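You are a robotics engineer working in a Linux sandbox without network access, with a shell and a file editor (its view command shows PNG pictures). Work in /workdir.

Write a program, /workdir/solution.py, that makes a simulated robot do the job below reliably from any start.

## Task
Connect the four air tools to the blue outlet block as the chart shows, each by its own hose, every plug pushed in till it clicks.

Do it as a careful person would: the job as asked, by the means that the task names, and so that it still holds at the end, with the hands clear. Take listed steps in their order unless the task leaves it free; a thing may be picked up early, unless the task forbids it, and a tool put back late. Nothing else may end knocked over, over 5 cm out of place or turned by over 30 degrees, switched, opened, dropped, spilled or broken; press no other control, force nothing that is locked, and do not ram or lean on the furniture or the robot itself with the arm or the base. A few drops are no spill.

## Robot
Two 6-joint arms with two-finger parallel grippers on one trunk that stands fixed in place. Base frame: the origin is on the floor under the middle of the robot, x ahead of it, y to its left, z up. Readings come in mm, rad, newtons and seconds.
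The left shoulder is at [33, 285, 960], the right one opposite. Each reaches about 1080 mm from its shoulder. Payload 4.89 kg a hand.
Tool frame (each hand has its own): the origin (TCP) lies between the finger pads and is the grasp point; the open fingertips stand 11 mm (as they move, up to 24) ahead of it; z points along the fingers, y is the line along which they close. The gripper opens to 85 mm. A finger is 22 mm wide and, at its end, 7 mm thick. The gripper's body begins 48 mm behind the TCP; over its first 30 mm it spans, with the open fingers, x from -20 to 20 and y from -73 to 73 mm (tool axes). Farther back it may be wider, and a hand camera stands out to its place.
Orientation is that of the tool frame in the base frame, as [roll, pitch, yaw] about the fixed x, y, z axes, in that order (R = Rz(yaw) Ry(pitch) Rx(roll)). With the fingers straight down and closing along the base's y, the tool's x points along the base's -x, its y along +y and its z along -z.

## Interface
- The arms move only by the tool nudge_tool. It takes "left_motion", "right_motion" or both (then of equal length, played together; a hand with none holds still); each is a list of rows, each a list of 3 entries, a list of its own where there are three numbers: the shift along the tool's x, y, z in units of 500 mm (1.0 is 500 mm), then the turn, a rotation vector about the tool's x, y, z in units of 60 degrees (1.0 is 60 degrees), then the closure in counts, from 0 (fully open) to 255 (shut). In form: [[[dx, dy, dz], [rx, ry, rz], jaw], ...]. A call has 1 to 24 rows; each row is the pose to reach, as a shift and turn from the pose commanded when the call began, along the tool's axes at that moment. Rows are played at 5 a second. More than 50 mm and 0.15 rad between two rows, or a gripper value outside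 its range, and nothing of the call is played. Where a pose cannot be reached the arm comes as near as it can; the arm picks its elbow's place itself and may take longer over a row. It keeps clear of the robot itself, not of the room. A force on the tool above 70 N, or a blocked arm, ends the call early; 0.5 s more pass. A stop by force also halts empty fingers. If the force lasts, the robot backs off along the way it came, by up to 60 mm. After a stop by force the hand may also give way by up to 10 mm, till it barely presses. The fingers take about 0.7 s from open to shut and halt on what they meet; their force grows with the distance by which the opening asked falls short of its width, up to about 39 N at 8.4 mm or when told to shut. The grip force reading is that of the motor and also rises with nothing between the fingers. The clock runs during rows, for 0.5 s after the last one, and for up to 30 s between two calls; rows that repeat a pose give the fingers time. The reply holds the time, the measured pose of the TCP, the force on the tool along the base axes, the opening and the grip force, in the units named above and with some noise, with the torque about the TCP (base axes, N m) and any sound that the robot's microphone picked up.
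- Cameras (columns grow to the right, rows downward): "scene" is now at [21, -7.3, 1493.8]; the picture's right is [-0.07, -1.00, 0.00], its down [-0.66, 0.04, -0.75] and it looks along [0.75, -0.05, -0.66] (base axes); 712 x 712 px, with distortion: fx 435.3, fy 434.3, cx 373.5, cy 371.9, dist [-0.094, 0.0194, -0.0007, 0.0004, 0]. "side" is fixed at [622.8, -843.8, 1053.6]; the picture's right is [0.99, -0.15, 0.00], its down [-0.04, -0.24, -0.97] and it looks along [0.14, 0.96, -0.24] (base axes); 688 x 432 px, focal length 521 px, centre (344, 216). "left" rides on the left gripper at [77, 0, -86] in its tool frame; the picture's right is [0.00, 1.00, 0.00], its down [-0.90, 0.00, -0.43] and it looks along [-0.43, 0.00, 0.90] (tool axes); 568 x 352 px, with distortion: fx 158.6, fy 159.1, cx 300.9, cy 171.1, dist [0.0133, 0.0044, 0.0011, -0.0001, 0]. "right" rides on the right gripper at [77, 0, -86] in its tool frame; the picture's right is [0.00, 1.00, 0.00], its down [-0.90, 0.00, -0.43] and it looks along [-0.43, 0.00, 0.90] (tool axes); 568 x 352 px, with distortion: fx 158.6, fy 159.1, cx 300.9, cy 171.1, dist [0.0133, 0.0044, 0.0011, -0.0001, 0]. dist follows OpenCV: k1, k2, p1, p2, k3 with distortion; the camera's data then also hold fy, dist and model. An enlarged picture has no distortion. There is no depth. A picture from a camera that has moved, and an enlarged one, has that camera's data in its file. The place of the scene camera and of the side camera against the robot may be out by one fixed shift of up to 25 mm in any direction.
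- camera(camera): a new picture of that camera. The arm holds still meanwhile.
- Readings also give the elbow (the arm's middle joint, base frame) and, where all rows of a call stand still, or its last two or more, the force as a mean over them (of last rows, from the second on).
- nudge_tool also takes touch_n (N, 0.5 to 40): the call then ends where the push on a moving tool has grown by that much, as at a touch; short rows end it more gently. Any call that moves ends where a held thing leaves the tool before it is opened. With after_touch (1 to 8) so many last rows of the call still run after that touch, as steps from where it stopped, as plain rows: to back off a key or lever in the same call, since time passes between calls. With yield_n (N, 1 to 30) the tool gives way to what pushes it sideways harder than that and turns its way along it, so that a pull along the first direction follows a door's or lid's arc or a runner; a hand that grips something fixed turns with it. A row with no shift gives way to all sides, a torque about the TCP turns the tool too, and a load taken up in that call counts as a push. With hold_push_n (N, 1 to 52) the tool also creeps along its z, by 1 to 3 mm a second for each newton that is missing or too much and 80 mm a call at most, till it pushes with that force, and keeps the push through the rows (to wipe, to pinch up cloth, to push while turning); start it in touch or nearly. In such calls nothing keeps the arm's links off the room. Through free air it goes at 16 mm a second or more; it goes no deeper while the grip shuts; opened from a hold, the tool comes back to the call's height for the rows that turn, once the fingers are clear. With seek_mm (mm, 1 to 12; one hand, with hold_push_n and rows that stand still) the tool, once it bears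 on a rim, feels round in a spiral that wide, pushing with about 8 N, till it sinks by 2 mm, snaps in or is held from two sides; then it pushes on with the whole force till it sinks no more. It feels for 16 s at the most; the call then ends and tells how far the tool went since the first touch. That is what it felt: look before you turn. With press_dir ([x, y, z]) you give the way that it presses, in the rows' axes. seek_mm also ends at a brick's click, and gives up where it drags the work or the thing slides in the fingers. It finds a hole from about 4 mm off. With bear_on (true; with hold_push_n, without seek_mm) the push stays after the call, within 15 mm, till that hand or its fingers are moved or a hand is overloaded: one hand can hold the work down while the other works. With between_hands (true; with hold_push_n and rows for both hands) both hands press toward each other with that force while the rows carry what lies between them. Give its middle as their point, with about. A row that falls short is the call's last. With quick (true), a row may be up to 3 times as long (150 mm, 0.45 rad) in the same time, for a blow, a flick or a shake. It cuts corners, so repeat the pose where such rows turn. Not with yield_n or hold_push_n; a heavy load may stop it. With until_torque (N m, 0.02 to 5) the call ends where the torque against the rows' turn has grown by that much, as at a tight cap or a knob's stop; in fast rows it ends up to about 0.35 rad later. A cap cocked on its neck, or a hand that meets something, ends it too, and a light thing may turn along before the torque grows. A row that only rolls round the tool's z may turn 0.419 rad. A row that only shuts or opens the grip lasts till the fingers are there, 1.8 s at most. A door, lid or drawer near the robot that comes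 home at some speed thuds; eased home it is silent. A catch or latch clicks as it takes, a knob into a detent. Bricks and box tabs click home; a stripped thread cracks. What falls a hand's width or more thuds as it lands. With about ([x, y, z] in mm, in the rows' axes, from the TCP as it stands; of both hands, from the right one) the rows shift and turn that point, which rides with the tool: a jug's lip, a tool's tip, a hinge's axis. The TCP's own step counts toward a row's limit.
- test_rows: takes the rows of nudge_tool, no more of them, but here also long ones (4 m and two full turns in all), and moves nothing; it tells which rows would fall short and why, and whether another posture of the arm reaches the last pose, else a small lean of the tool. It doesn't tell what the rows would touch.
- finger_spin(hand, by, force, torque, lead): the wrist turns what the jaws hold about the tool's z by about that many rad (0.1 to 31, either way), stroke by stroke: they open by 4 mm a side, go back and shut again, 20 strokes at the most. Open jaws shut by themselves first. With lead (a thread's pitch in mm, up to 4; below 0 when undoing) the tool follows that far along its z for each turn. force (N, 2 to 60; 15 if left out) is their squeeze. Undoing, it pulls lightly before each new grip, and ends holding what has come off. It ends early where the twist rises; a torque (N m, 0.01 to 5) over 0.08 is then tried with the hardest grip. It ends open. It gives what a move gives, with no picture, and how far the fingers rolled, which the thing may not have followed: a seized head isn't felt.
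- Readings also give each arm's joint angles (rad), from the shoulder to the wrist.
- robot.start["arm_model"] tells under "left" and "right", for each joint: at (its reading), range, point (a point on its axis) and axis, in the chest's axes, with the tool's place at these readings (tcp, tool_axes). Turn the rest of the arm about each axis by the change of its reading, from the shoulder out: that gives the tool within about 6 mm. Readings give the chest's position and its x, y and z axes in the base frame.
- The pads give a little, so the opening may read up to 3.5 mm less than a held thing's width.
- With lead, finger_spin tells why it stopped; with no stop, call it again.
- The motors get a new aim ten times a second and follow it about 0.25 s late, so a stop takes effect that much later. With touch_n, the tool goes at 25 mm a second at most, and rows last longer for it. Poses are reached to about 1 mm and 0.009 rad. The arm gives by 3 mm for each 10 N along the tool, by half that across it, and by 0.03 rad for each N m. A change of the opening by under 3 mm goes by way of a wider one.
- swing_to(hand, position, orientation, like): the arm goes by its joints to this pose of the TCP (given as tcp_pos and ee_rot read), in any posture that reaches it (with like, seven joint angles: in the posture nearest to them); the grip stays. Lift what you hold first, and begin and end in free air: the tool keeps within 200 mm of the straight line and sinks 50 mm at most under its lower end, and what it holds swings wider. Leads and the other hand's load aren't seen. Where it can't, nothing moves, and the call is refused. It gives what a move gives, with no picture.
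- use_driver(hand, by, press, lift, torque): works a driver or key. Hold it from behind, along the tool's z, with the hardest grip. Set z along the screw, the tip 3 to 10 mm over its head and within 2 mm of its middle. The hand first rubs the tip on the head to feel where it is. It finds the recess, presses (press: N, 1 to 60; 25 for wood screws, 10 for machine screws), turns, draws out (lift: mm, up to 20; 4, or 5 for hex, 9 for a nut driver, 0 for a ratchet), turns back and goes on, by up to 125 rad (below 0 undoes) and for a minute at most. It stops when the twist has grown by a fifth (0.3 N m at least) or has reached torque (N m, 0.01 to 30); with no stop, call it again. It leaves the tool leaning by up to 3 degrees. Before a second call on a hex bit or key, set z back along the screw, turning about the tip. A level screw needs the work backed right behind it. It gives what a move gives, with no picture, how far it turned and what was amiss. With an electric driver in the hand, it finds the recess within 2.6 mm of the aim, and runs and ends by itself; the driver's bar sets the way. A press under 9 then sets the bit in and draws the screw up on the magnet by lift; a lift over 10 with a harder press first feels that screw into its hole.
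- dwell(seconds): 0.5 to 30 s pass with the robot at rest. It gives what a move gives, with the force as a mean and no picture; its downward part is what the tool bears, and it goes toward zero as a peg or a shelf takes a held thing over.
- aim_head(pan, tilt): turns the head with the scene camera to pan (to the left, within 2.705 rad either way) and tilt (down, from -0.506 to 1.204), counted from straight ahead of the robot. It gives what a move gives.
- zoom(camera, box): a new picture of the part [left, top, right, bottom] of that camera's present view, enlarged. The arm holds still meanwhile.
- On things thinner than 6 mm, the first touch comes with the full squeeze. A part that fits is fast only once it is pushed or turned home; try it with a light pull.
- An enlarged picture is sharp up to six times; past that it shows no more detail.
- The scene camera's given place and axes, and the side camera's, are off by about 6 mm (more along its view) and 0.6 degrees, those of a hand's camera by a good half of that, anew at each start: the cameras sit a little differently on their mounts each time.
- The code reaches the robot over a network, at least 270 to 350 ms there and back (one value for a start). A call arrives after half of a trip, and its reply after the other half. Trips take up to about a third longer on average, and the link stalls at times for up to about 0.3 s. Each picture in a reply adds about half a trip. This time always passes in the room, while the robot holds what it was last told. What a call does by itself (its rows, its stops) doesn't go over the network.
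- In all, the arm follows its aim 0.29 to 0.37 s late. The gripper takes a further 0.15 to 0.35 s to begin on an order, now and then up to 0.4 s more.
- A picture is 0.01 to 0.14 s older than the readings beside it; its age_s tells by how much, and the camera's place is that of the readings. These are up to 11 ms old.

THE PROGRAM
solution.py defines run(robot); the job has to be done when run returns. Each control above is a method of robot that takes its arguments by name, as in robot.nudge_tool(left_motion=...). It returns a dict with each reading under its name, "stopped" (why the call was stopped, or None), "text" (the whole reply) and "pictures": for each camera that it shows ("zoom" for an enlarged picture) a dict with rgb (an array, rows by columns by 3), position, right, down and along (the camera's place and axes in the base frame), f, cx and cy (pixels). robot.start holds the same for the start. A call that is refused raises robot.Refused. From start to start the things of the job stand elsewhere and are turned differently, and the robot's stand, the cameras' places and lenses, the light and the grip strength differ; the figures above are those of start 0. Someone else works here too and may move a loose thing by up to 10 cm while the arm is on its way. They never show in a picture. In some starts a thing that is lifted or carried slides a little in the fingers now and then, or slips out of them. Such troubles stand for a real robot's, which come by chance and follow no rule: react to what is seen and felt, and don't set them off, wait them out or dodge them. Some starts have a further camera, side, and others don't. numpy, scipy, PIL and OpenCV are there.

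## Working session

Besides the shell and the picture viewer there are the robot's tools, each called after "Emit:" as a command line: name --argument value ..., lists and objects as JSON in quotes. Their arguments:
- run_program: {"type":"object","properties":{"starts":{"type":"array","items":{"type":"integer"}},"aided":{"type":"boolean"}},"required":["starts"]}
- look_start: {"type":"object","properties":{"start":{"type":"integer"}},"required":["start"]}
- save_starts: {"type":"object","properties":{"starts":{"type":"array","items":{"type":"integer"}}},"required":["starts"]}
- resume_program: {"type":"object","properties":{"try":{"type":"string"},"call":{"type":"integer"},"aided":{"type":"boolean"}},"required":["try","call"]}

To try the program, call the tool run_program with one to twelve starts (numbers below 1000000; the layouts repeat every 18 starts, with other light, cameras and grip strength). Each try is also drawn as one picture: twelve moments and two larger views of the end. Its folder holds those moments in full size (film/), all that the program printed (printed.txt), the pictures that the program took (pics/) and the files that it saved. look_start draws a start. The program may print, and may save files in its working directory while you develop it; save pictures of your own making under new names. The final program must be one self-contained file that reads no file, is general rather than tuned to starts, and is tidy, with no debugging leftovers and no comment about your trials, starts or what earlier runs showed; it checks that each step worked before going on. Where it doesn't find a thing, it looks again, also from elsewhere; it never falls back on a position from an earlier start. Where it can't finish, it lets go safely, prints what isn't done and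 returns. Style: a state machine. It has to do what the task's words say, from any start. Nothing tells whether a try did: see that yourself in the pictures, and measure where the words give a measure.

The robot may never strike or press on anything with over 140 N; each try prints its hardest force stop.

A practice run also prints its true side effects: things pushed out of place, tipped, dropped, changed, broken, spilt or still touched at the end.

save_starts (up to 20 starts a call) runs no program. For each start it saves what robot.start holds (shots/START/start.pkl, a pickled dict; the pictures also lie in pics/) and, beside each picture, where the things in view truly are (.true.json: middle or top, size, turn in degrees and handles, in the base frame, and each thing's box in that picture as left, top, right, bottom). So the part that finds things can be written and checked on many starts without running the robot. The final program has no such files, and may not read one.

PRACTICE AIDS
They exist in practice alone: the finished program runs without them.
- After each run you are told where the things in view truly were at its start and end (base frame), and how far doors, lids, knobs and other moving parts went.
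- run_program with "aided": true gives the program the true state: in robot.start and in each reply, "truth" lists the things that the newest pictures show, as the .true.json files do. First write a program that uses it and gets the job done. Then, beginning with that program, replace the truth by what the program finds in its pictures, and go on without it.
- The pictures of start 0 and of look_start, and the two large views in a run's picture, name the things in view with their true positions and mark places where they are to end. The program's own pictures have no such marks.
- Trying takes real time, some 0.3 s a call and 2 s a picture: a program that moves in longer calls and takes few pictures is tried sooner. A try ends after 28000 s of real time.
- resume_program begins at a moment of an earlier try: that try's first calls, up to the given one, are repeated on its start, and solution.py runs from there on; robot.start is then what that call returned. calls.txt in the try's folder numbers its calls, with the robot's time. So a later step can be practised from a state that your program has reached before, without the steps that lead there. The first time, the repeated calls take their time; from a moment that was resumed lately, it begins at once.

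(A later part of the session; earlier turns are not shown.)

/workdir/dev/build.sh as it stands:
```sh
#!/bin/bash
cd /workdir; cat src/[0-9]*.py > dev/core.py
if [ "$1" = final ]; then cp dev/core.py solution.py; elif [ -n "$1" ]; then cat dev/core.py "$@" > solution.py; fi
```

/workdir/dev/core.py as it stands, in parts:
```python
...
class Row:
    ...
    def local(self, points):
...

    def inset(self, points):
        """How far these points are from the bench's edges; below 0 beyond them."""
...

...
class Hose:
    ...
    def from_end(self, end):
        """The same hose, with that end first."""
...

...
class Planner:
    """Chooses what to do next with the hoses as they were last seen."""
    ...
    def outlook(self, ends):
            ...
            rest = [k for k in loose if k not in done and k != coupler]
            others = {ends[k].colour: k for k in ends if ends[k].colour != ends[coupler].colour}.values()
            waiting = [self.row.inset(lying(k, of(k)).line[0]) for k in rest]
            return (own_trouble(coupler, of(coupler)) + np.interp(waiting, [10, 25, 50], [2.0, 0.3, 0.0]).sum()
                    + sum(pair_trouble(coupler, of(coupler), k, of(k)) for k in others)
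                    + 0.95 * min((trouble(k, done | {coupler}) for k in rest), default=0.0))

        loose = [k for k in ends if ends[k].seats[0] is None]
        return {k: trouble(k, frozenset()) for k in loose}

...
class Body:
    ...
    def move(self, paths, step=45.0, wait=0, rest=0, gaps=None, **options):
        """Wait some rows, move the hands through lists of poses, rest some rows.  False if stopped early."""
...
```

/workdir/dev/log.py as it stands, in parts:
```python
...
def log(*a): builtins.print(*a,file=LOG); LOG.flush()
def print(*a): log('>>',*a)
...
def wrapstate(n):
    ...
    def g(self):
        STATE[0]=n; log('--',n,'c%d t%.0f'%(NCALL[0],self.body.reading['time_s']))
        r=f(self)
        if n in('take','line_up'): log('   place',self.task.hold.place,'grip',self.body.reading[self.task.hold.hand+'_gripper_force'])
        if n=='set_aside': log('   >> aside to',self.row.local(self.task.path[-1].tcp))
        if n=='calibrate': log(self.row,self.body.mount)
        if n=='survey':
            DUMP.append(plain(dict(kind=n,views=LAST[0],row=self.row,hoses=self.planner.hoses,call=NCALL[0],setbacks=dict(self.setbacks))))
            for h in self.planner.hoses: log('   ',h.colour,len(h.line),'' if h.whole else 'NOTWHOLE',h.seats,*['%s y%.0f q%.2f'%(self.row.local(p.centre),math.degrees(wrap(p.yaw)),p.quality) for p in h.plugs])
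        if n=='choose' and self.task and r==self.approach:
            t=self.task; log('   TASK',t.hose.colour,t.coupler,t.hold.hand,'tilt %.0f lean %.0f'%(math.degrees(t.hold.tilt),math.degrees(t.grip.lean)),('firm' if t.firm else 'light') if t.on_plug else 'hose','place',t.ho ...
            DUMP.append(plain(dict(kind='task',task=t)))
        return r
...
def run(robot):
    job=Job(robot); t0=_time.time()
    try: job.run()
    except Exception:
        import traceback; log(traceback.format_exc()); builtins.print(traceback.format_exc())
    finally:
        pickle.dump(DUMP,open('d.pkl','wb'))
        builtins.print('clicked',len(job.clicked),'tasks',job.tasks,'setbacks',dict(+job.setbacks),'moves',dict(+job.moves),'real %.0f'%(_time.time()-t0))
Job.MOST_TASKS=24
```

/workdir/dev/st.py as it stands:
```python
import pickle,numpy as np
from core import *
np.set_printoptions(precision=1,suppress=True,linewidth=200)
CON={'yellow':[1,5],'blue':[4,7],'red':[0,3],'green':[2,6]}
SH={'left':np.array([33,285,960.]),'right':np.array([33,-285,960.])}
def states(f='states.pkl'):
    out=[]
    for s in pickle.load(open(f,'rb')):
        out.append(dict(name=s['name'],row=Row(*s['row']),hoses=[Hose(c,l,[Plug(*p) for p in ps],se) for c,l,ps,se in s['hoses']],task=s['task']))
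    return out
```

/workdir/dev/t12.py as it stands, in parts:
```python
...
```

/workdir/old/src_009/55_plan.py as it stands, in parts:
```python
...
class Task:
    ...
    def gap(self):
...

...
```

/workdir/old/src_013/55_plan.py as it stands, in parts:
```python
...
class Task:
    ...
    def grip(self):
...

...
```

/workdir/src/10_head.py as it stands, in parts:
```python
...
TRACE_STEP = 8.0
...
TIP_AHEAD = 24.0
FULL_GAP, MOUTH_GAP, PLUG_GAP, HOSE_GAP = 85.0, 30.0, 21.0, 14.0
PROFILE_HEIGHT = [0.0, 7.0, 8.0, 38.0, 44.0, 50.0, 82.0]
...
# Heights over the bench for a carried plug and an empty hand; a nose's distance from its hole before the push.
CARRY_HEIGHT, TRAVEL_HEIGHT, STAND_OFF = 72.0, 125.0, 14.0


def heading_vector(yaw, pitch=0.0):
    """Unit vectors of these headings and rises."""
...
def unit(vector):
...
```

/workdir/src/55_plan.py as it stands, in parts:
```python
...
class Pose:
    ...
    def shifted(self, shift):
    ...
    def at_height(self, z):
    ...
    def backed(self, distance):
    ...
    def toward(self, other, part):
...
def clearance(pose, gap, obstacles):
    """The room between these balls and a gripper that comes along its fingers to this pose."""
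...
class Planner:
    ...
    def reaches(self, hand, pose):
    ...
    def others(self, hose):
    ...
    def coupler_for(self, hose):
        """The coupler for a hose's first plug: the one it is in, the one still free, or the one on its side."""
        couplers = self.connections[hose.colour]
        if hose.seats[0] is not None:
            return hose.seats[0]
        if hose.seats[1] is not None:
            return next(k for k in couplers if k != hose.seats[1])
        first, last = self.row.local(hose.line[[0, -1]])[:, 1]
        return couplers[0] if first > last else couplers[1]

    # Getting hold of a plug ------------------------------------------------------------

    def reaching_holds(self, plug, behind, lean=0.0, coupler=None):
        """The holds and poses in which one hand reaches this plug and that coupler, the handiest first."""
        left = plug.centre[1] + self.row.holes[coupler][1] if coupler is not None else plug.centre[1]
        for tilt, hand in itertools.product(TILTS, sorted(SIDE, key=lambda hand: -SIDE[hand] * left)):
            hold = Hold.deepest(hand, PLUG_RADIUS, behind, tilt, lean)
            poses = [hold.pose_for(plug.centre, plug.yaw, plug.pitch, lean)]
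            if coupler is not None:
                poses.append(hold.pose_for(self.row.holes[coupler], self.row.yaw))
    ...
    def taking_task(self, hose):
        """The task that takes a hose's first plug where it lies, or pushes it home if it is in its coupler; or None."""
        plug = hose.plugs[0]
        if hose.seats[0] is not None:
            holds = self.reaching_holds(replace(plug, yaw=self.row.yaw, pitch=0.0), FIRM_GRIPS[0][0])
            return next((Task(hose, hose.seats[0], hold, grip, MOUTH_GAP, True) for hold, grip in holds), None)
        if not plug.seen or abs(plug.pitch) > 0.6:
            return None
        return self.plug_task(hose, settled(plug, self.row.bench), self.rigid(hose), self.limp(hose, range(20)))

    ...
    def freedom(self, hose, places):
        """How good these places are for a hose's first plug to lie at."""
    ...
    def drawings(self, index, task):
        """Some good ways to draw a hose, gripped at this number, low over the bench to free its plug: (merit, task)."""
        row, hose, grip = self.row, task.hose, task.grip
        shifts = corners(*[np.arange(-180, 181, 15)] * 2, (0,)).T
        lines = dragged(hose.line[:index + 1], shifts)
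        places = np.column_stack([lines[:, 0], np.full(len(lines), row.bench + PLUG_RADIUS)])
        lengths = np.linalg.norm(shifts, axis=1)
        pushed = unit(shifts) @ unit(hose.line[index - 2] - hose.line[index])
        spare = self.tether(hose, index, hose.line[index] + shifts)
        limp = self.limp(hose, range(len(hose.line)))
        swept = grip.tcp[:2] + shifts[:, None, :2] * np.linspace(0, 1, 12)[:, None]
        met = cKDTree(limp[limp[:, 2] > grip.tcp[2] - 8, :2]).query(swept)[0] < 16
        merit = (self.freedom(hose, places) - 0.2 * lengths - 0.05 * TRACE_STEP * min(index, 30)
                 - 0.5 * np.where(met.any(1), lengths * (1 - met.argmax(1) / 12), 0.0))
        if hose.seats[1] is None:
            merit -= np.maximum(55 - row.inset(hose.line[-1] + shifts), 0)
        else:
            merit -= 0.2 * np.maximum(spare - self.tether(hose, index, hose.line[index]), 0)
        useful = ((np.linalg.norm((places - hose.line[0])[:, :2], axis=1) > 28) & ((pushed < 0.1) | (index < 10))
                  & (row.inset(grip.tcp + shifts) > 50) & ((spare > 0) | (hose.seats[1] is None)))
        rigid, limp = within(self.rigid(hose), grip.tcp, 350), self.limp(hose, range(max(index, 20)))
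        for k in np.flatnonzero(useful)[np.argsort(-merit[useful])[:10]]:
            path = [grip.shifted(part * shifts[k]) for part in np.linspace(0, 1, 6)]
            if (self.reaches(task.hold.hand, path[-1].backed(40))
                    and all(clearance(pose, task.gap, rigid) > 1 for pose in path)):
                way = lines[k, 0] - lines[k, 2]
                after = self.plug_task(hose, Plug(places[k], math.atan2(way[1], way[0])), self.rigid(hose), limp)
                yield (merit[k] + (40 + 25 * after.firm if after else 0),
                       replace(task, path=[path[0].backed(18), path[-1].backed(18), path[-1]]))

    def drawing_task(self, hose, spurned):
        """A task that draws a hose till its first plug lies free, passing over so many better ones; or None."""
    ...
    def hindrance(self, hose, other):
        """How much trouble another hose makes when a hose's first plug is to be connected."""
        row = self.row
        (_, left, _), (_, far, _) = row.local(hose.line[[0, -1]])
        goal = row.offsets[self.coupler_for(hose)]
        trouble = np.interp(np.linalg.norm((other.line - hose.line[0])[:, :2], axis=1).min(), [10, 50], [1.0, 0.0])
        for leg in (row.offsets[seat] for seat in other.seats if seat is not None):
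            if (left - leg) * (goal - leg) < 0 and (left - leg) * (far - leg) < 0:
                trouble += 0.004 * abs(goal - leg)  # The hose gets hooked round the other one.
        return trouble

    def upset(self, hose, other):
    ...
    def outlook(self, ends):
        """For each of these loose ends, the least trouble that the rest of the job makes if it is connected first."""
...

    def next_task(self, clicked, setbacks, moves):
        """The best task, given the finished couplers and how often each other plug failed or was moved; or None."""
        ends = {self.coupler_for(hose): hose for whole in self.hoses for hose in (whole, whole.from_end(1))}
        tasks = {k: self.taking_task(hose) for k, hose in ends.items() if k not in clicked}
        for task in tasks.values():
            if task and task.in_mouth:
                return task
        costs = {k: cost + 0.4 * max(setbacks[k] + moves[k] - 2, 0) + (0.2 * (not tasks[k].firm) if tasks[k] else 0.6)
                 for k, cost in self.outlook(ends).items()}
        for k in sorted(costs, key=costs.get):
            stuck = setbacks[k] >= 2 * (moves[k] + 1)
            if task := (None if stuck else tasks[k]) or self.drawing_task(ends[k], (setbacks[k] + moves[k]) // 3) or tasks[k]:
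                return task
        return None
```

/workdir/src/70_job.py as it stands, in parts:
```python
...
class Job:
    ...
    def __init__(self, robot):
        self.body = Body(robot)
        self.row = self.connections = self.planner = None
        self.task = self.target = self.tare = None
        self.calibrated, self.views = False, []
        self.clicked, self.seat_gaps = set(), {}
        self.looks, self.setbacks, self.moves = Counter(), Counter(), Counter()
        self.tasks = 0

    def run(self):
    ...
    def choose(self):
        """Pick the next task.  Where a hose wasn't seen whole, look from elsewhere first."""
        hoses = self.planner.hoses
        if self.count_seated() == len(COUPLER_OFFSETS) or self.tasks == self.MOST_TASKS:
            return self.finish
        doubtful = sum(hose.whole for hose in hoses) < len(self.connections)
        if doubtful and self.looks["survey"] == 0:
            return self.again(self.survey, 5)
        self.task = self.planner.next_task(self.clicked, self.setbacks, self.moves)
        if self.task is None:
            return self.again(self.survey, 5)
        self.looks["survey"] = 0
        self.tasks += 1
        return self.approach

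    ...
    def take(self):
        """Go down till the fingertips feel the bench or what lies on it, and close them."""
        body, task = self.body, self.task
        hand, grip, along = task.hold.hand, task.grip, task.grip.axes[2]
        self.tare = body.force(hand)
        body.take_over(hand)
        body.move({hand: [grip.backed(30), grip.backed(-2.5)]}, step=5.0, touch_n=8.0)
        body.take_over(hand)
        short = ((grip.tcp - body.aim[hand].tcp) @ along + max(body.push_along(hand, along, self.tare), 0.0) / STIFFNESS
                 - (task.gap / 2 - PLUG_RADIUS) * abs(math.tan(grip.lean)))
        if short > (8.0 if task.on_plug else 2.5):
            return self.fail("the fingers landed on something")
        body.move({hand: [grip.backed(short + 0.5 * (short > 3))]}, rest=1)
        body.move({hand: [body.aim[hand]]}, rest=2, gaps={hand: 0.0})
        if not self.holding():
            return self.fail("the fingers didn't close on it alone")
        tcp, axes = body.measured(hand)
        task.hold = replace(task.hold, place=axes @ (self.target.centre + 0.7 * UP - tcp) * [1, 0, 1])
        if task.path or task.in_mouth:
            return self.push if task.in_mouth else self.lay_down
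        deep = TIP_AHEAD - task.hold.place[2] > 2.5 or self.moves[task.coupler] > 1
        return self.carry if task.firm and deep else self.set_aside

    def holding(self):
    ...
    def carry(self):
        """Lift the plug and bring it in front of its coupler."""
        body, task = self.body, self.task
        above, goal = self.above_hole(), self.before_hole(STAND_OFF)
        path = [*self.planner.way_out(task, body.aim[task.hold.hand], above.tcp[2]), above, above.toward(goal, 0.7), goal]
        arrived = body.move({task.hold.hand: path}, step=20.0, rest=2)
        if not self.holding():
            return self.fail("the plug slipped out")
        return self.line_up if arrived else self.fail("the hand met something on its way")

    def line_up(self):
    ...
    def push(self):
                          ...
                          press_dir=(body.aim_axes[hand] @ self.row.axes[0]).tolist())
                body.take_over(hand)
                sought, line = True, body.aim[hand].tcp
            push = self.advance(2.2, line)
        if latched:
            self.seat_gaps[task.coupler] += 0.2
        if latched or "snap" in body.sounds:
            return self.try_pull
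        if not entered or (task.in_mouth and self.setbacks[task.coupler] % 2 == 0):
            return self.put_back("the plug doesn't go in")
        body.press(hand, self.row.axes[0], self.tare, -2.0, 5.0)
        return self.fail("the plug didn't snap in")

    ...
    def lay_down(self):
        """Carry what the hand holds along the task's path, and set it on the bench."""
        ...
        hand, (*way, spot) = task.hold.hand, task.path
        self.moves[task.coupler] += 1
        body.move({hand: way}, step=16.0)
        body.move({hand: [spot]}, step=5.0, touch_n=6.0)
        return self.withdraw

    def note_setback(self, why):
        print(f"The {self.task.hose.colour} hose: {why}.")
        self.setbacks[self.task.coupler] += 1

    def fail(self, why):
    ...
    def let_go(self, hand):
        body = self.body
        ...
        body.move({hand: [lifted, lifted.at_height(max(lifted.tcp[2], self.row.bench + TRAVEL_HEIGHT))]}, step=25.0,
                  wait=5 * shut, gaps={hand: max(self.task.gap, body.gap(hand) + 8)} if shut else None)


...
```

```bash
cd /workdir; python - <<'E'
import re
def sub(f,a,b):
    s=open(f).read(); assert s.count(a)==1,(f,a,s.count(a)); open(f,'w').write(s.replace(a,b))
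P='src/55_plan.py'; J='src/70_job.py'; H='src/10_head.py'
sub(P,'''    # Getting hold of a plug ------------------------------------------------------------
''','''    def hooking(self, hose, places, others):
        """How badly a hose gets hooked round connected ones that it runs under, if its first plug is carried from these places."""
        ahead, left, _ = self.row.local(places).T
        goal, far = self.row.offsets[self.coupler_for(hose)], self.row.local(hose.line[-1])[1]
        legs = [self.row.offsets[seat] for other in others for seat in other.seats if seat is not None]
        trouble = sum(np.interp(abs(goal - leg), [0, 100, 150, 190, 250], [0.0, 0.35, 0.7, 1.3, 1.6])
                      * ((left - leg) * (goal - leg) < 0) * ((left - leg) * (far - leg) < 0) for leg in legs)
        return trouble * np.interp(ahead, [-175, -125], [0.6, 1.0]) * (1.0 if hose.seats[1] is None else 1.2)

    def trapped(self, hose, place):
        return self.hooking(hose, place, self.others(hose)) > 1.1

    # Getting hold of a plug ------------------------------------------------------------
''')
sub(P,'''        merit = (self.freedom(hose, places) - 0.2 * lengths - 0.05 * TRACE_STEP * min(index, 30)
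''','''        merit = (self.freedom(hose, places) - 60 * self.hooking(hose, places, self.others(hose))
                 - 0.2 * lengths - 0.05 * TRACE_STEP * min(index, 30)
''')
sub(P,'''                  & (row.inset(grip.tcp + shifts) > 50) & ((spare > 0) | (hose.seats[1] is None)))
''','''                  & (row.inset(grip.tcp + shifts) > 50) & ((spare > 0) | (hose.seats[1] is None))
                  & (row.local(grip.tcp + shifts)[:, 0] < max(row.local(grip.tcp)[0], -20) + 1))
''')
sub(P,'''            if (self.reaches(task.hold.hand, path[-1].backed(40))
                    and''','''            if (self.reaches(task.hold.hand, path[-1].backed(40)) and clearance(path[-1], WIDE_GAP, rigid) > 1
                    and''')
sub(P,'''                yield (merit[k] + (40 + 25 * after.firm if after else 0),''',
'''                yield (merit[k] + (40 + 25 * after.firm if after and not self.trapped(hose, places[k]) else 0),''')
sub(P,'''        row = self.row
        (_, left, _), (_, far, _) = row.local(hose.line[[0, -1]])
        goal = row.offsets[self.coupler_for(hose)]
        trouble = np.interp(np.linalg.norm((other.line - hose.line[0])[:, :2], axis=1).min(), [10, 50], [1.0, 0.0])
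        for leg in (row.offsets[seat] for seat in other.seats if seat is not None):
            if (left - leg) * (goal - leg) < 0 and (left - leg) * (far - leg) < 0:
                trouble += 0.004 * abs(goal - leg)  # The hose gets hooked round the other one.
        return trouble
''','''        apart = np.linalg.norm((other.line - hose.line[0])[:, :2], axis=1).min()
        return np.interp(apart, [10, 50], [1.0, 0.0]) + self.hooking(hose, hose.line[0], [other])
''')
sub(P,'''    def next_task(self, clicked, setbacks, moves):
        """The best task, given the finished couplers and how often each other plug failed or was moved; or None."""''',
'''    def next_task(self, clicked, efforts, failures):
        """The best task, or None.  Each coupler's plug has had so many tasks, and so many failures where it lies now."""''')
sub(P,'''        costs = {k: cost + 0.4 * max(setbacks[k] + moves[k] - 2, 0) + (0.2 * (not tasks[k].firm) if tasks[k] else 0.6)
                 for k, cost in self.outlook(ends).items()}
        for k in sorted(costs, key=costs.get):
            stuck = setbacks[k] >= 2 * (moves[k] + 1)
            if task := (None if stuck else tasks[k]) or self.drawing_task(ends[k], (setbacks[k] + moves[k]) // 3) or tasks[k]:
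''','''        ready = {k: task for k, task in tasks.items() if task and failures[k] < 2 and not self.trapped(ends[k], ends[k].line[0])}
        costs = {k: cost + 0.4 * max(efforts[k] - 2, 0) + (0.2 * (not ready[k].firm) if k in ready else 0.6)
                 for k, cost in self.outlook(ends).items()}
        for k in sorted(costs, key=costs.get):
            if task := ready.get(k) or self.drawing_task(ends[k], efforts[k] // 3) or tasks[k]:
''')
sub(H,'FULL_GAP, MOUTH_GAP, PLUG_GAP, HOSE_GAP = 85.0, 30.0, 21.0, 14.0','FULL_GAP, WIDE_GAP, PLUG_GAP, HOSE_GAP = 85.0, 30.0, 21.0, 14.0')
sub(P,'MOUTH_GAP','WIDE_GAP')
sub(H,'''CARRY_HEIGHT, TRAVEL_HEIGHT, STAND_OFF = 72.0, 125.0, 14.0
''','''CARRY_HEIGHT, TRAVEL_HEIGHT, STAND_OFF = 72.0, 125.0, 14.0
# The pull at which a hose counts as caught; it is well below what draws a plug out of its coupler.
SNAG_PULL = 6.0
''')
sub(J,'''        self.looks, self.setbacks, self.moves = Counter(), Counter(), Counter()
        self.tasks = 0
''','''        self.looks, self.efforts, self.failures = Counter(), Counter(), Counter()
''')
sub(J,'self.tasks == self.MOST_TASKS','sum(self.efforts.values()) == self.MOST_TASKS')
sub(J,'self.clicked, self.setbacks, self.moves)','self.clicked, self.efforts, self.failures)')
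sub(J,'        self.tasks += 1\n','        self.efforts[self.task.coupler] += 1\n')
sub(J,'self.moves[task.coupler] > 1','self.efforts[task.coupler] > 2')
sub(J,'''        path = [*self.planner.way_out(task, body.aim[task.hold.hand], above.tcp[2]), above, above.toward(goal, 0.7), goal]
        arrived = body.move({task.hold.hand: path}, step=20.0, rest=2)
        if not self.holding():
            return self.fail("the plug slipped out")
        return self.line_up if arrived else self.fail("the hand met something on its way")
''','''        grip = body.aim[task.hold.hand]
        way_out = self.planner.way_out(task, grip, above.tcp[2])
        arrived = self.haul([*way_out, above, above.toward(goal, 0.7), goal])
        if not self.holding():
            return self.fail("the plug slipped out")
        if arrived:
            return self.line_up
        self.note_setback("it is caught on something", 2)
        body.move({task.hold.hand: [way_out[-1], way_out[-2]]}, step=20.0)
        self.set_down(grip)
        return self.withdraw

    def haul(self, path):
        """Take what the hand holds along a path; with a hose that is fast at its far end, only till it pulls.  True if there."""
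        body, task = self.body, self.task
        if task.hose.seats[1] is None and task.on_plug and not task.path:
            return body.move({task.hold.hand: path}, step=20.0, rest=2)
        body.move({task.hold.hand: [body.aim[task.hold.hand].backed(3)]})
        return body.move({task.hold.hand: path}, step=20.0, rest=2, touch_n=SNAG_PULL)
''')
sub(J,'self.setbacks[task.coupler] % 2 == 0','self.efforts[task.coupler] % 2 == 0')
sub(J,'''        self.moves[task.coupler] += 1
        body.move({hand: way}, step=16.0)
        body.move({hand: [spot]}, step=5.0, touch_n=6.0)
        return self.withdraw

    def note_setback(self, why):
        print(f"The {self.task.hose.colour} hose: {why}.")
        self.setbacks[self.task.coupler] += 1
''','''        start = body.aim[hand]
        self.failures[task.coupler] = 0
        if not self.haul(way):
            stop = body.aim[hand]
            spot = stop.shifted(10 * unit(start.tcp - stop.tcp)).at_height(spot.tcp[2])
        self.set_down(spot)
        return self.withdraw

    def set_down(self, spot):
        self.body.move({self.task.hold.hand: [spot]}, step=5.0, touch_n=6.0)

    def note_setback(self, why, weight=1):
        print(f"The {self.task.hose.colour} hose: {why}.")
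        self.failures[self.task.coupler] += weight
''')
sub(J,'''max(self.task.gap, body.gap(hand) + 8)}''','''max(self.task.gap, body.gap(hand) + 8) if self.task.on_plug else WIDE_GAP}''')
sub('dev/log.py',',setbacks=dict(self.setbacks)','')
sub('dev/log.py',"""'tasks',job.tasks,'setbacks',dict(+job.setbacks),'moves',dict(+job.moves),""","""'tasks',sum(job.efforts.values()),'extra',{k:v-1 for k,v in job.efforts.items() if v>1},""")
E
cd dev; ./build.sh dev/log.py; OMP_NUM_THREADS=1 python t12.py states2.pkl '14\.\d+:0' '14.41:[1-8]' '14.44:[1-5]' '14.(36:2|48:4|48:6|58:5|46:5|43:14)'
```

```text
14.36:0 r0:1.9 y1:1.2 g2:1.5 r3:1.5X b4:0.7 y5:0.7/15 g6:2.0/15 b7:1.9 => ('b', 4, 'r', 0, 'plug', [-186.0, 139.0], None) 0.2s
14.36:2 r0:3.4 y1:3.4 g2:2.7 r3:2.8X y5:2.1/15 g6:3.2/15 => ('y', 5, 'r', 0, 'plug', [-23.0, -268.0], None) 0.1s
14.37:0 r0:1.7 y1:1.4 g2:1.1 r3:1.2/15 b4:1.0 y5:1.3 g6:1.8L b7:1.1 => ('b', 4, 'l', 0, 'plug', [-187.0, 152.0], None) 0.1s
14.38:0 r0:3.2 y1:2.9 g2:1.8 r3:1.0 b4:1.5 y5:1.8/15 g6:3.2 b7:3.2/-15 => ('r', 3, 'r', 6, 'plug', [-71.0, -171.0], None) 0.1s
14.39:0 r0:1.9 y1:4.2 g2:3.4/-15 r3:3.2L/22 b4:1.6 y5:4.0 g6:3.5 b7:2.7 => ('b', 4, 'r', 0, 'plug', [-187.0, 152.0], None) 0.2s
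14.41:0 r0:3.1/-15 y1:2.3 g2:2.1L r3:2.3 b4:2.0 y5:1.9L/30 g6:2.0 b7:2.4/15 => ('g', 6, 'r', 0, 'plug', [-170.0, -304.0], None) 0.2s
14.41:1 r0:4.4/-15 y1:3.7 g2:3.1/-15 r3:3.9 b4:2.3 y5:2.7X b7:3.4 => ('b', 4, 'l', 0, 'plug', [-177.0, 227.0], None) 0.1s
14.41:2 r0:4.8/-15 y1:4.6 g2:4.2L/-15 r3:4.3 y5:3.8X b7:3.1 => ('b', 7, 'r', 0, 'plug', [-175.0, -316.0], None) 0.1s
14.41:3 r0:4.3/-15 y1:4.1 g2:3.6/-15 r3:5.2 y5:3.2X => ('g', 2, 'l', 0, 'plug', [-142.0, 185.0], None) 0.1s
14.41:4 r0:3.7/-15 y1:4.0 r3:4.1 y5:2.9X => ('y', 5, 'l', 0, 'hose', [-69.0, -5.0], [-69.0, 25.0]) 0.9s
14.41:5 r0:4.0/-15 y1:4.1 r3:4.3 y5:3.3L/22 => ('y', 5, 'r', 0, 'plug', [-28.0, -103.0], None) 0.1s
14.41:6 r0:2.7/-15 y1:3.6 r3:3.0 y5:3.0 => ('r', 0, 'l', 0, 'plug', [-48.0, 184.0], None) 0.0s
14.41:7 y1:3.6 r3:2.8L/15 y5:3.9L/22 => ('r', 3, 'l', 0, 'hose', [-112.0, 167.0], [-126.0, 227.0]) 0.2s
14.41:8 y1:4.2 r3:2.8 y5:3.6 => ('r', 3, 'r', 0, 'hose', [-110.0, -179.0], [-140.0, -164.0]) 0.3s
14.43:0 r0:1.7 y1:1.4L/-30 g2:2.7 r3:1.3L/30 b4:0.6 y5:1.2 g6:2.6 b7:2.3/15 => ('b', 4, 'l', 0, 'plug', [-179.0, 161.0], None) 0.2s
14.43:14 y5:1.2 => ('y', 5, 'r', 0, 'hose', [-138.0, -199.0], [-168.0, -184.0]) 0.2s
14.44:0 r0:3.5X y1:4.2/-15 g2:1.5 r3:2.3/15 b4:1.2 y5:1.1 g6:2.3 b7:3.7X => ('y', 5, 'r', 0, 'plug', [-1.0, -288.0], None) 0.2s
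14.44:1 r0:4.1X y1:2.5/-15 g2:1.4 r3:2.5/15 b4:1.0 g6:2.0 b7:3.2L/-15 => ('b', 4, 'l', 0, 'plug', [-54.0, 335.0], None) 0.1s
14.44:2 r0:3.5X y1:2.5L/-15 g2:1.6 r3:2.2/15 b4:1.2 g6:2.2 b7:1.9X => ('b', 4, 'l', 0, 'plug', [-111.0, 215.0], None) 0.1s
14.44:3 r0:2.3X y1:1.2/-15 g2:1.0 r3:1.4/15 g6:2.3 b7:1.3L/15 => ('g', 2, 'l', 0, 'plug', [-170.0, 260.0], None) 0.1s
14.44:4 r0:2.4X y1:1.8/-15 r3:1.9/15 g6:2.3 b7:2.1/15 => ('y', 1, 'l', 0, 'plug', [-27.0, 259.0], None) 0.0s
14.44:5 r0:1.4X r3:1.3/15 g6:2.1 b7:1.7L/15 => ('r', 3, 'r', 0, 'plug', [-51.0, -247.0], None) 0.0s
14.46:0 r0:3.2L y1:3.1 g2:2.0 r3:1.0 b4:1.8 y5:1.6 g6:3.8 b7:4.5L/22 => ('r', 3, 'r', 0, 'plug', [-126.0, -283.0], None) 0.2s
14.46:5 y1:3.8 g2:2.5 b4:3.0 g6:3.9X => ('g', 2, 'l', 0, 'plug', [-58.0, 322.0], None) 0.0s
14.48:0 r0:1.1X y1:1.2 g2:2.4 r3:0.9 b4:0.3 y5:0.9 g6:3.5 b7:1.8 => ('b', 4, 'l', 0, 'plug', [-197.0, 179.0], None) 0.2s
14.48:4 r0:4.4X y1:4.0 r3:3.8X y5:3.5 => ('y', 5, 'r', 0, 'plug', [-30.0, -296.0], None) 0.0s
14.48:6 r0:1.8X r3:1.5 => ('r', 3, 'r', 0, 'hose', [-144.0, -170.0], [-158.0, -125.0]) 0.3s
14.51:0 r0:2.4 y1:2.6X g2:1.9 r3:2.0X b4:2.7 y5:2.0 g6:4.2L b7:3.4 => ('g', 2, 'l', 0, 'plug', [-158.0, 232.0], None) 0.2s
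14.52:0 r0:2.9 y1:2.0 g2:1.5 r3:1.4L/30 b4:2.8 y5:1.8 g6:3.0 b7:3.4X => ('g', 2, 'l', 0, 'plug', [-141.0, 187.0], None) 0.2s
14.58:0 r0:2.3 y1:3.1/-15 g2:1.7 r3:1.7X b4:3.5 y5:1.9 g6:3.3 b7:4.2 => ('g', 2, 'l', 0, 'plug', [-176.0, 205.0], None) 0.1s
14.58:5 r0:3.2 b4:2.2 b7:3.2 => ('b', 4, 'l', 0, 'hose', [-108.0, 250.0], [-94.0, 100.0]) 0.4s
```

```bash
cd /workdir; python - <<'E'
def sub(f,a,b):
    s=open(f).read(); assert s.count(a)==1,(f,a,s.count(a)); open(f,'w').write(s.replace(a,b))
P='src/55_plan.py'
sub(P,'''        merit = (self.freedom(hose, places) - 60 * self.hooking(hose, places, self.others(hose))
                 - 0.2 * lengths - 0.05 * TRACE_STEP * min(index, 30)
''','''        hooked = np.maximum(*(self.hooking(hose, at, self.others(hose)) for at in (places, hose.line[index])))
        merit = (self.freedom(hose, places) - 80 * hooked - 0.2 * lengths - 0.05 * TRACE_STEP * min(index, 30)
''')
sub(P,'if after and not self.trapped(hose, places[k]) else 0','if after and hooked[k] < TRAPPED else 0')
sub(P,'''    def trapped(self, hose, place):
        return self.hooking(hose, place, self.others(hose)) > 1.1

''','')
sub(P,'''        ready = {k: task for k, task in tasks.items() if task and failures[k] < 2 and not self.trapped(ends[k], ends[k].line[0])}
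''','''        ready = {k: task for k, task in tasks.items()
                 if task and failures[k] < 2 and self.hooking(ends[k], ends[k].line[0], self.others(ends[k])) < TRAPPED}
''')
sub('src/10_head.py','SNAG_PULL = 6.0\n','SNAG_PULL = 6.0\n# The measure of hooking (see Planner.hooking) from which on a plug is first drawn out from under the other hoses.\nTRAPPED = 1.1\n')
E
cd dev; ./build.sh dev/log.py
cat > t22.py <<'E'
"""the order that the look-ahead has in mind"""
import core,inspect,textwrap,sys,re
src=textwrap.dedent(inspect.getsource(core.Planner.outlook)).replace("return {k: trouble(k, frozenset()) for k in loose}","return trouble,loose,own_trouble,pair_trouble,lying")
ns=dict(vars(core)); exec(src,ns)
from st import *
for s in states('states2.pkl'):
    if not any(re.fullmatch(a,s['name']) for a in sys.argv[1:]): continue
    P=Planner(s['row'],SH,CON,s['hoses']); ends={P.coupler_for(h):h for w in P.hoses for h in (w,w.from_end(1))}
    tr,loose,own,pair,lying=ns['outlook'](P,ends)
    t=P.next_task({k for h in s['hoses'] for k in h.seats if k is not None},Counter(),Counter())
    done=frozenset(); out=[]; k=t.coupler
    while True:
        rest=[j for j in loose if j not in done and j!=k]
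        nxt=min(rest,key=lambda j:tr(j,done|{k}),default=None)
        of=lambda j: done.intersection(CON[ends[j].colour])
        h=lying(k,of(k)); oth=[lying(j,of(j)) for j in {ends[j].colour:j for j in ends if ends[j].colour!=h.colour}.values()]
        out.append('%s%d:%.1f(h%.1f)'%(h.colour[0],k,tr(k,done)-(0.95*tr(nxt,done|{k}) if rest else 0),P.hooking(h,h.line[0],oth)))
        if not rest: break
        done=done|{k}; k=nxt
    print(s['name'],*out)
E
OMP_NUM_THREADS=1 python t22.py '14\.\d+:0' '13\.\d+:0' '14.41:[1-8]';  OMP_NUM_THREADS=1 python t12.py states2.pkl '14.41:[78]' '14.(48:6|58:5|43:14)'
```

```text
13.23:0 b4:0.3(h0.0) y5:0.0(h0.0) y1:0.0(h0.0) g2:0.7(h0.3) r3:0.5(h0.5) r0:0.0(h0.0) g6:0.9(h0.0) b7:0.0(h0.0)
13.25:0 b4:0.0(h0.0) y1:0.1(h0.0) g2:0.3(h0.3) r3:0.2(h0.2) y5:0.0(h0.0) b7:0.0(h0.0) r0:0.0(h0.0) g6:0.3(h0.2)
13.26:0 y5:0.0(h0.0) b4:0.0(h0.0) g2:0.0(h0.0) y1:0.1(h0.0) r3:0.8(h0.5) r0:0.0(h0.0) g6:0.0(h0.0) b7:0.6(h0.0)
13.27:0 b4:0.4(h0.0) g2:0.4(h0.0) y5:0.0(h0.0) y1:0.0(h0.0) r3:0.7(h0.5) r0:0.0(h0.0) g6:0.0(h0.0) b7:0.0(h0.0)
13.28:0 r3:0.0(h0.0) y5:0.0(h0.0) b4:0.2(h0.2) g2:0.3(h0.0) g6:0.0(h0.0) y1:0.2(h0.0) r0:0.0(h0.0) b7:0.6(h0.0)
13.29:0 g2:0.0(h0.0) r3:0.2(h0.0) b7:0.0(h0.0) y5:0.0(h0.0) g6:0.2(h0.2) b4:1.1(h0.6) y1:0.0(h0.0) r0:0.0(h0.0)
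13.30:0 b4:0.0(h0.0) g2:0.0(h0.0) y1:0.0(h0.0) r3:0.2(h0.2) y5:0.0(h0.0) b7:0.0(h0.0) r0:0.0(h0.0) g6:0.2(h0.2)
13.31:0 b4:0.1(h0.0) y5:0.0(h0.0) g2:0.0(h0.0) r3:0.5(h0.5) g6:0.2(h0.0) b7:0.0(h0.0) y1:0.3(h0.0) r0:0.0(h0.0)
13.32:0 b4:0.4(h0.0) y1:0.0(h0.0) r3:0.2(h0.2) y5:0.0(h0.0) b7:0.0(h0.0) g6:0.1(h0.1) g2:0.3(h0.3) r0:0.0(h0.0)
13.33:0 g2:0.2(h0.0) b4:0.2(h0.2) r0:0.5(h0.0) y1:0.2(h0.0) y5:0.2(h0.0) b7:0.0(h0.0) r3:1.0(h0.6) g6:0.3(h0.3)
13.34:0 g2:0.8(h0.0) r3:0.1(h0.0) b4:0.6(h0.3) y5:0.3(h0.0) g6:0.0(h0.0) y1:0.0(h0.0) b7:0.0(h0.0) r0:0.0(h0.0)
13.35:0 b4:0.0(h0.0) r3:0.8(h0.2) g6:0.1(h0.0) g2:0.0(h0.0) y5:0.3(h0.3) y1:0.0(h0.0) b7:0.0(h0.0) r0:0.0(h0.0)
14.36:0 b4:0.0(h0.0) y5:0.0(h0.0) g2:0.0(h0.0) g6:0.0(h0.0) b7:0.0(h0.0) y1:0.2(h0.0) r3:0.7(h0.5) r0:0.0(h0.0)
14.37:0 b4:0.1(h0.0) g2:0.2(h0.0) y1:0.0(h0.0) r3:0.2(h0.2) r0:0.0(h0.0) y5:0.0(h0.0) g6:0.6(h0.0) b7:0.0(h0.0)
14.38:0 r3:0.2(h0.0) y5:0.2(h0.0) g6:0.0(h0.0) b4:0.6(h0.2) b7:0.0(h0.0) g2:0.2(h0.0) y1:0.0(h0.0) r0:0.0(h0.0)
14.39:0 b4:0.1(h0.0) r0:0.0(h0.0) g2:0.5(h0.0) r3:0.6(h0.2) y1:0.0(h0.0) y5:0.6(h0.0) g6:0.0(h0.0) b7:0.0(h0.0)
14.41:0 g6:0.0(h0.0) b4:0.3(h0.0) y5:0.1(h0.0) y1:0.0(h0.0) g2:0.3(h0.3) r3:1.7(h1.7) b7:0.0(h0.0) r0:0.0(h0.0)
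14.41:1 b4:0.5(h0.0) y5:0.1(h0.0) y1:0.0(h0.0) g2:0.3(h0.3) r3:1.7(h1.7) b7:0.0(h0.0) r0:0.0(h0.0)
14.41:2 b7:0.0(h0.0) y5:0.2(h0.0) y1:0.0(h0.0) g2:0.3(h0.3) r0:0.4(h0.0) r3:3.0(h2.1)
14.41:3 g2:0.9(h0.0) y5:0.2(h0.0) r0:0.0(h0.0) y1:0.2(h0.2) r3:2.9(h2.1)
14.41:4 y5:0.2(h0.0) r0:0.0(h0.0) y1:0.2(h0.2) r3:3.0(h2.1)
14.41:5 y5:0.6(h0.0) r0:0.0(h0.0) y1:0.2(h0.2) r3:3.0(h2.1)
14.41:6 r0:0.0(h0.0) r3:2.6(h1.7) y5:0.0(h0.0) y1:0.2(h0.2)
14.41:7 r3:2.6(h1.7) y5:0.0(h0.0) y1:0.2(h0.2)
14.41:8 r3:2.5(h1.7) y5:0.0(h0.0) y1:0.2(h0.2)
14.43:0 b4:0.0(h0.0) r3:0.2(h0.2) y1:0.0(h0.0) y5:0.0(h0.0) b7:0.0(h0.0) g2:0.3(h0.3) r0:0.0(h0.0) g6:0.3(h0.2)
14.44:0 y5:0.0(h0.0) b4:0.0(h0.0) g2:0.0(h0.0) y1:0.1(h0.0) r3:0.8(h0.5) r0:0.0(h0.0) g6:0.0(h0.0) b7:0.6(h0.0)
14.46:0 r3:0.0(h0.0) y5:0.0(h0.0) b4:0.2(h0.2) g2:0.3(h0.0) g6:0.0(h0.0) y1:0.2(h0.0) r0:0.0(h0.0) b7:0.6(h0.0)
14.48:0 b4:0.0(h0.0) g2:0.0(h0.0) y1:0.0(h0.0) r3:0.2(h0.2) y5:0.0(h0.0) b7:0.0(h0.0) r0:0.0(h0.0) g6:0.2(h0.2)
14.51:0 g2:0.1(h0.0) b4:0.2(h0.2) r0:0.4(h0.0) y1:0.1(h0.0) y5:0.1(h0.0) b7:0.0(h0.0) r3:1.0(h0.6) g6:0.3(h0.3)
14.52:0 g2:0.8(h0.0) r3:0.1(h0.0) b4:0.5(h0.3) y5:0.3(h0.0) g6:0.0(h0.0) y1:0.0(h0.0) b7:0.0(h0.0) r0:0.0(h0.0)
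14.58:0 g2:0.8(h0.0) r3:0.1(h0.0) y5:0.0(h0.0) g6:0.0(h0.0) b4:0.9(h0.5) b7:0.0(h0.0) y1:0.0(h0.0) r0:0.0(h0.0)
14.41:7 y1:3.6 r3:2.8L/15 y5:3.9L/22 => ('r', 3, 'l', 0, 'hose', [-112.0, 167.0], [-126.0, 227.0]) 0.2s
14.41:8 y1:4.2 r3:2.8 y5:3.6 => ('r', 3, 'l', 0, 'hose', [-110.0, 177.0], [-80.0, 282.0]) 0.3s
14.43:14 y5:1.2 => ('y', 5, 'r', 0, 'hose', [-138.0, -199.0], [-168.0, -184.0]) 0.2s
14.48:6 r0:1.8X r3:1.5 => ('r', 3, 'r', 0, 'hose', [-140.0, -147.0], [-170.0, -102.0]) 0.3s
14.58:5 r0:3.2 b4:2.2 b7:3.2 => ('b', 4, 'r', 0, 'plug', [-182.0, -184.0], [-32.0, -364.0]) 0.4s
```

```bash
cd /workdir; sed -i 's/np.interp(ahead, \[-175, -125\], \[0.6, 1.0\])/np.interp(ahead, [-160, -115], [0.55, 1.0])/' src/55_plan.py; cd dev; ./build.sh dev/log.py; python -m pyflakes core.py 2>/dev/null; grep -n "setbacks\|\.moves\|self.tasks" ../solution.py
```

```text
(no output)
```

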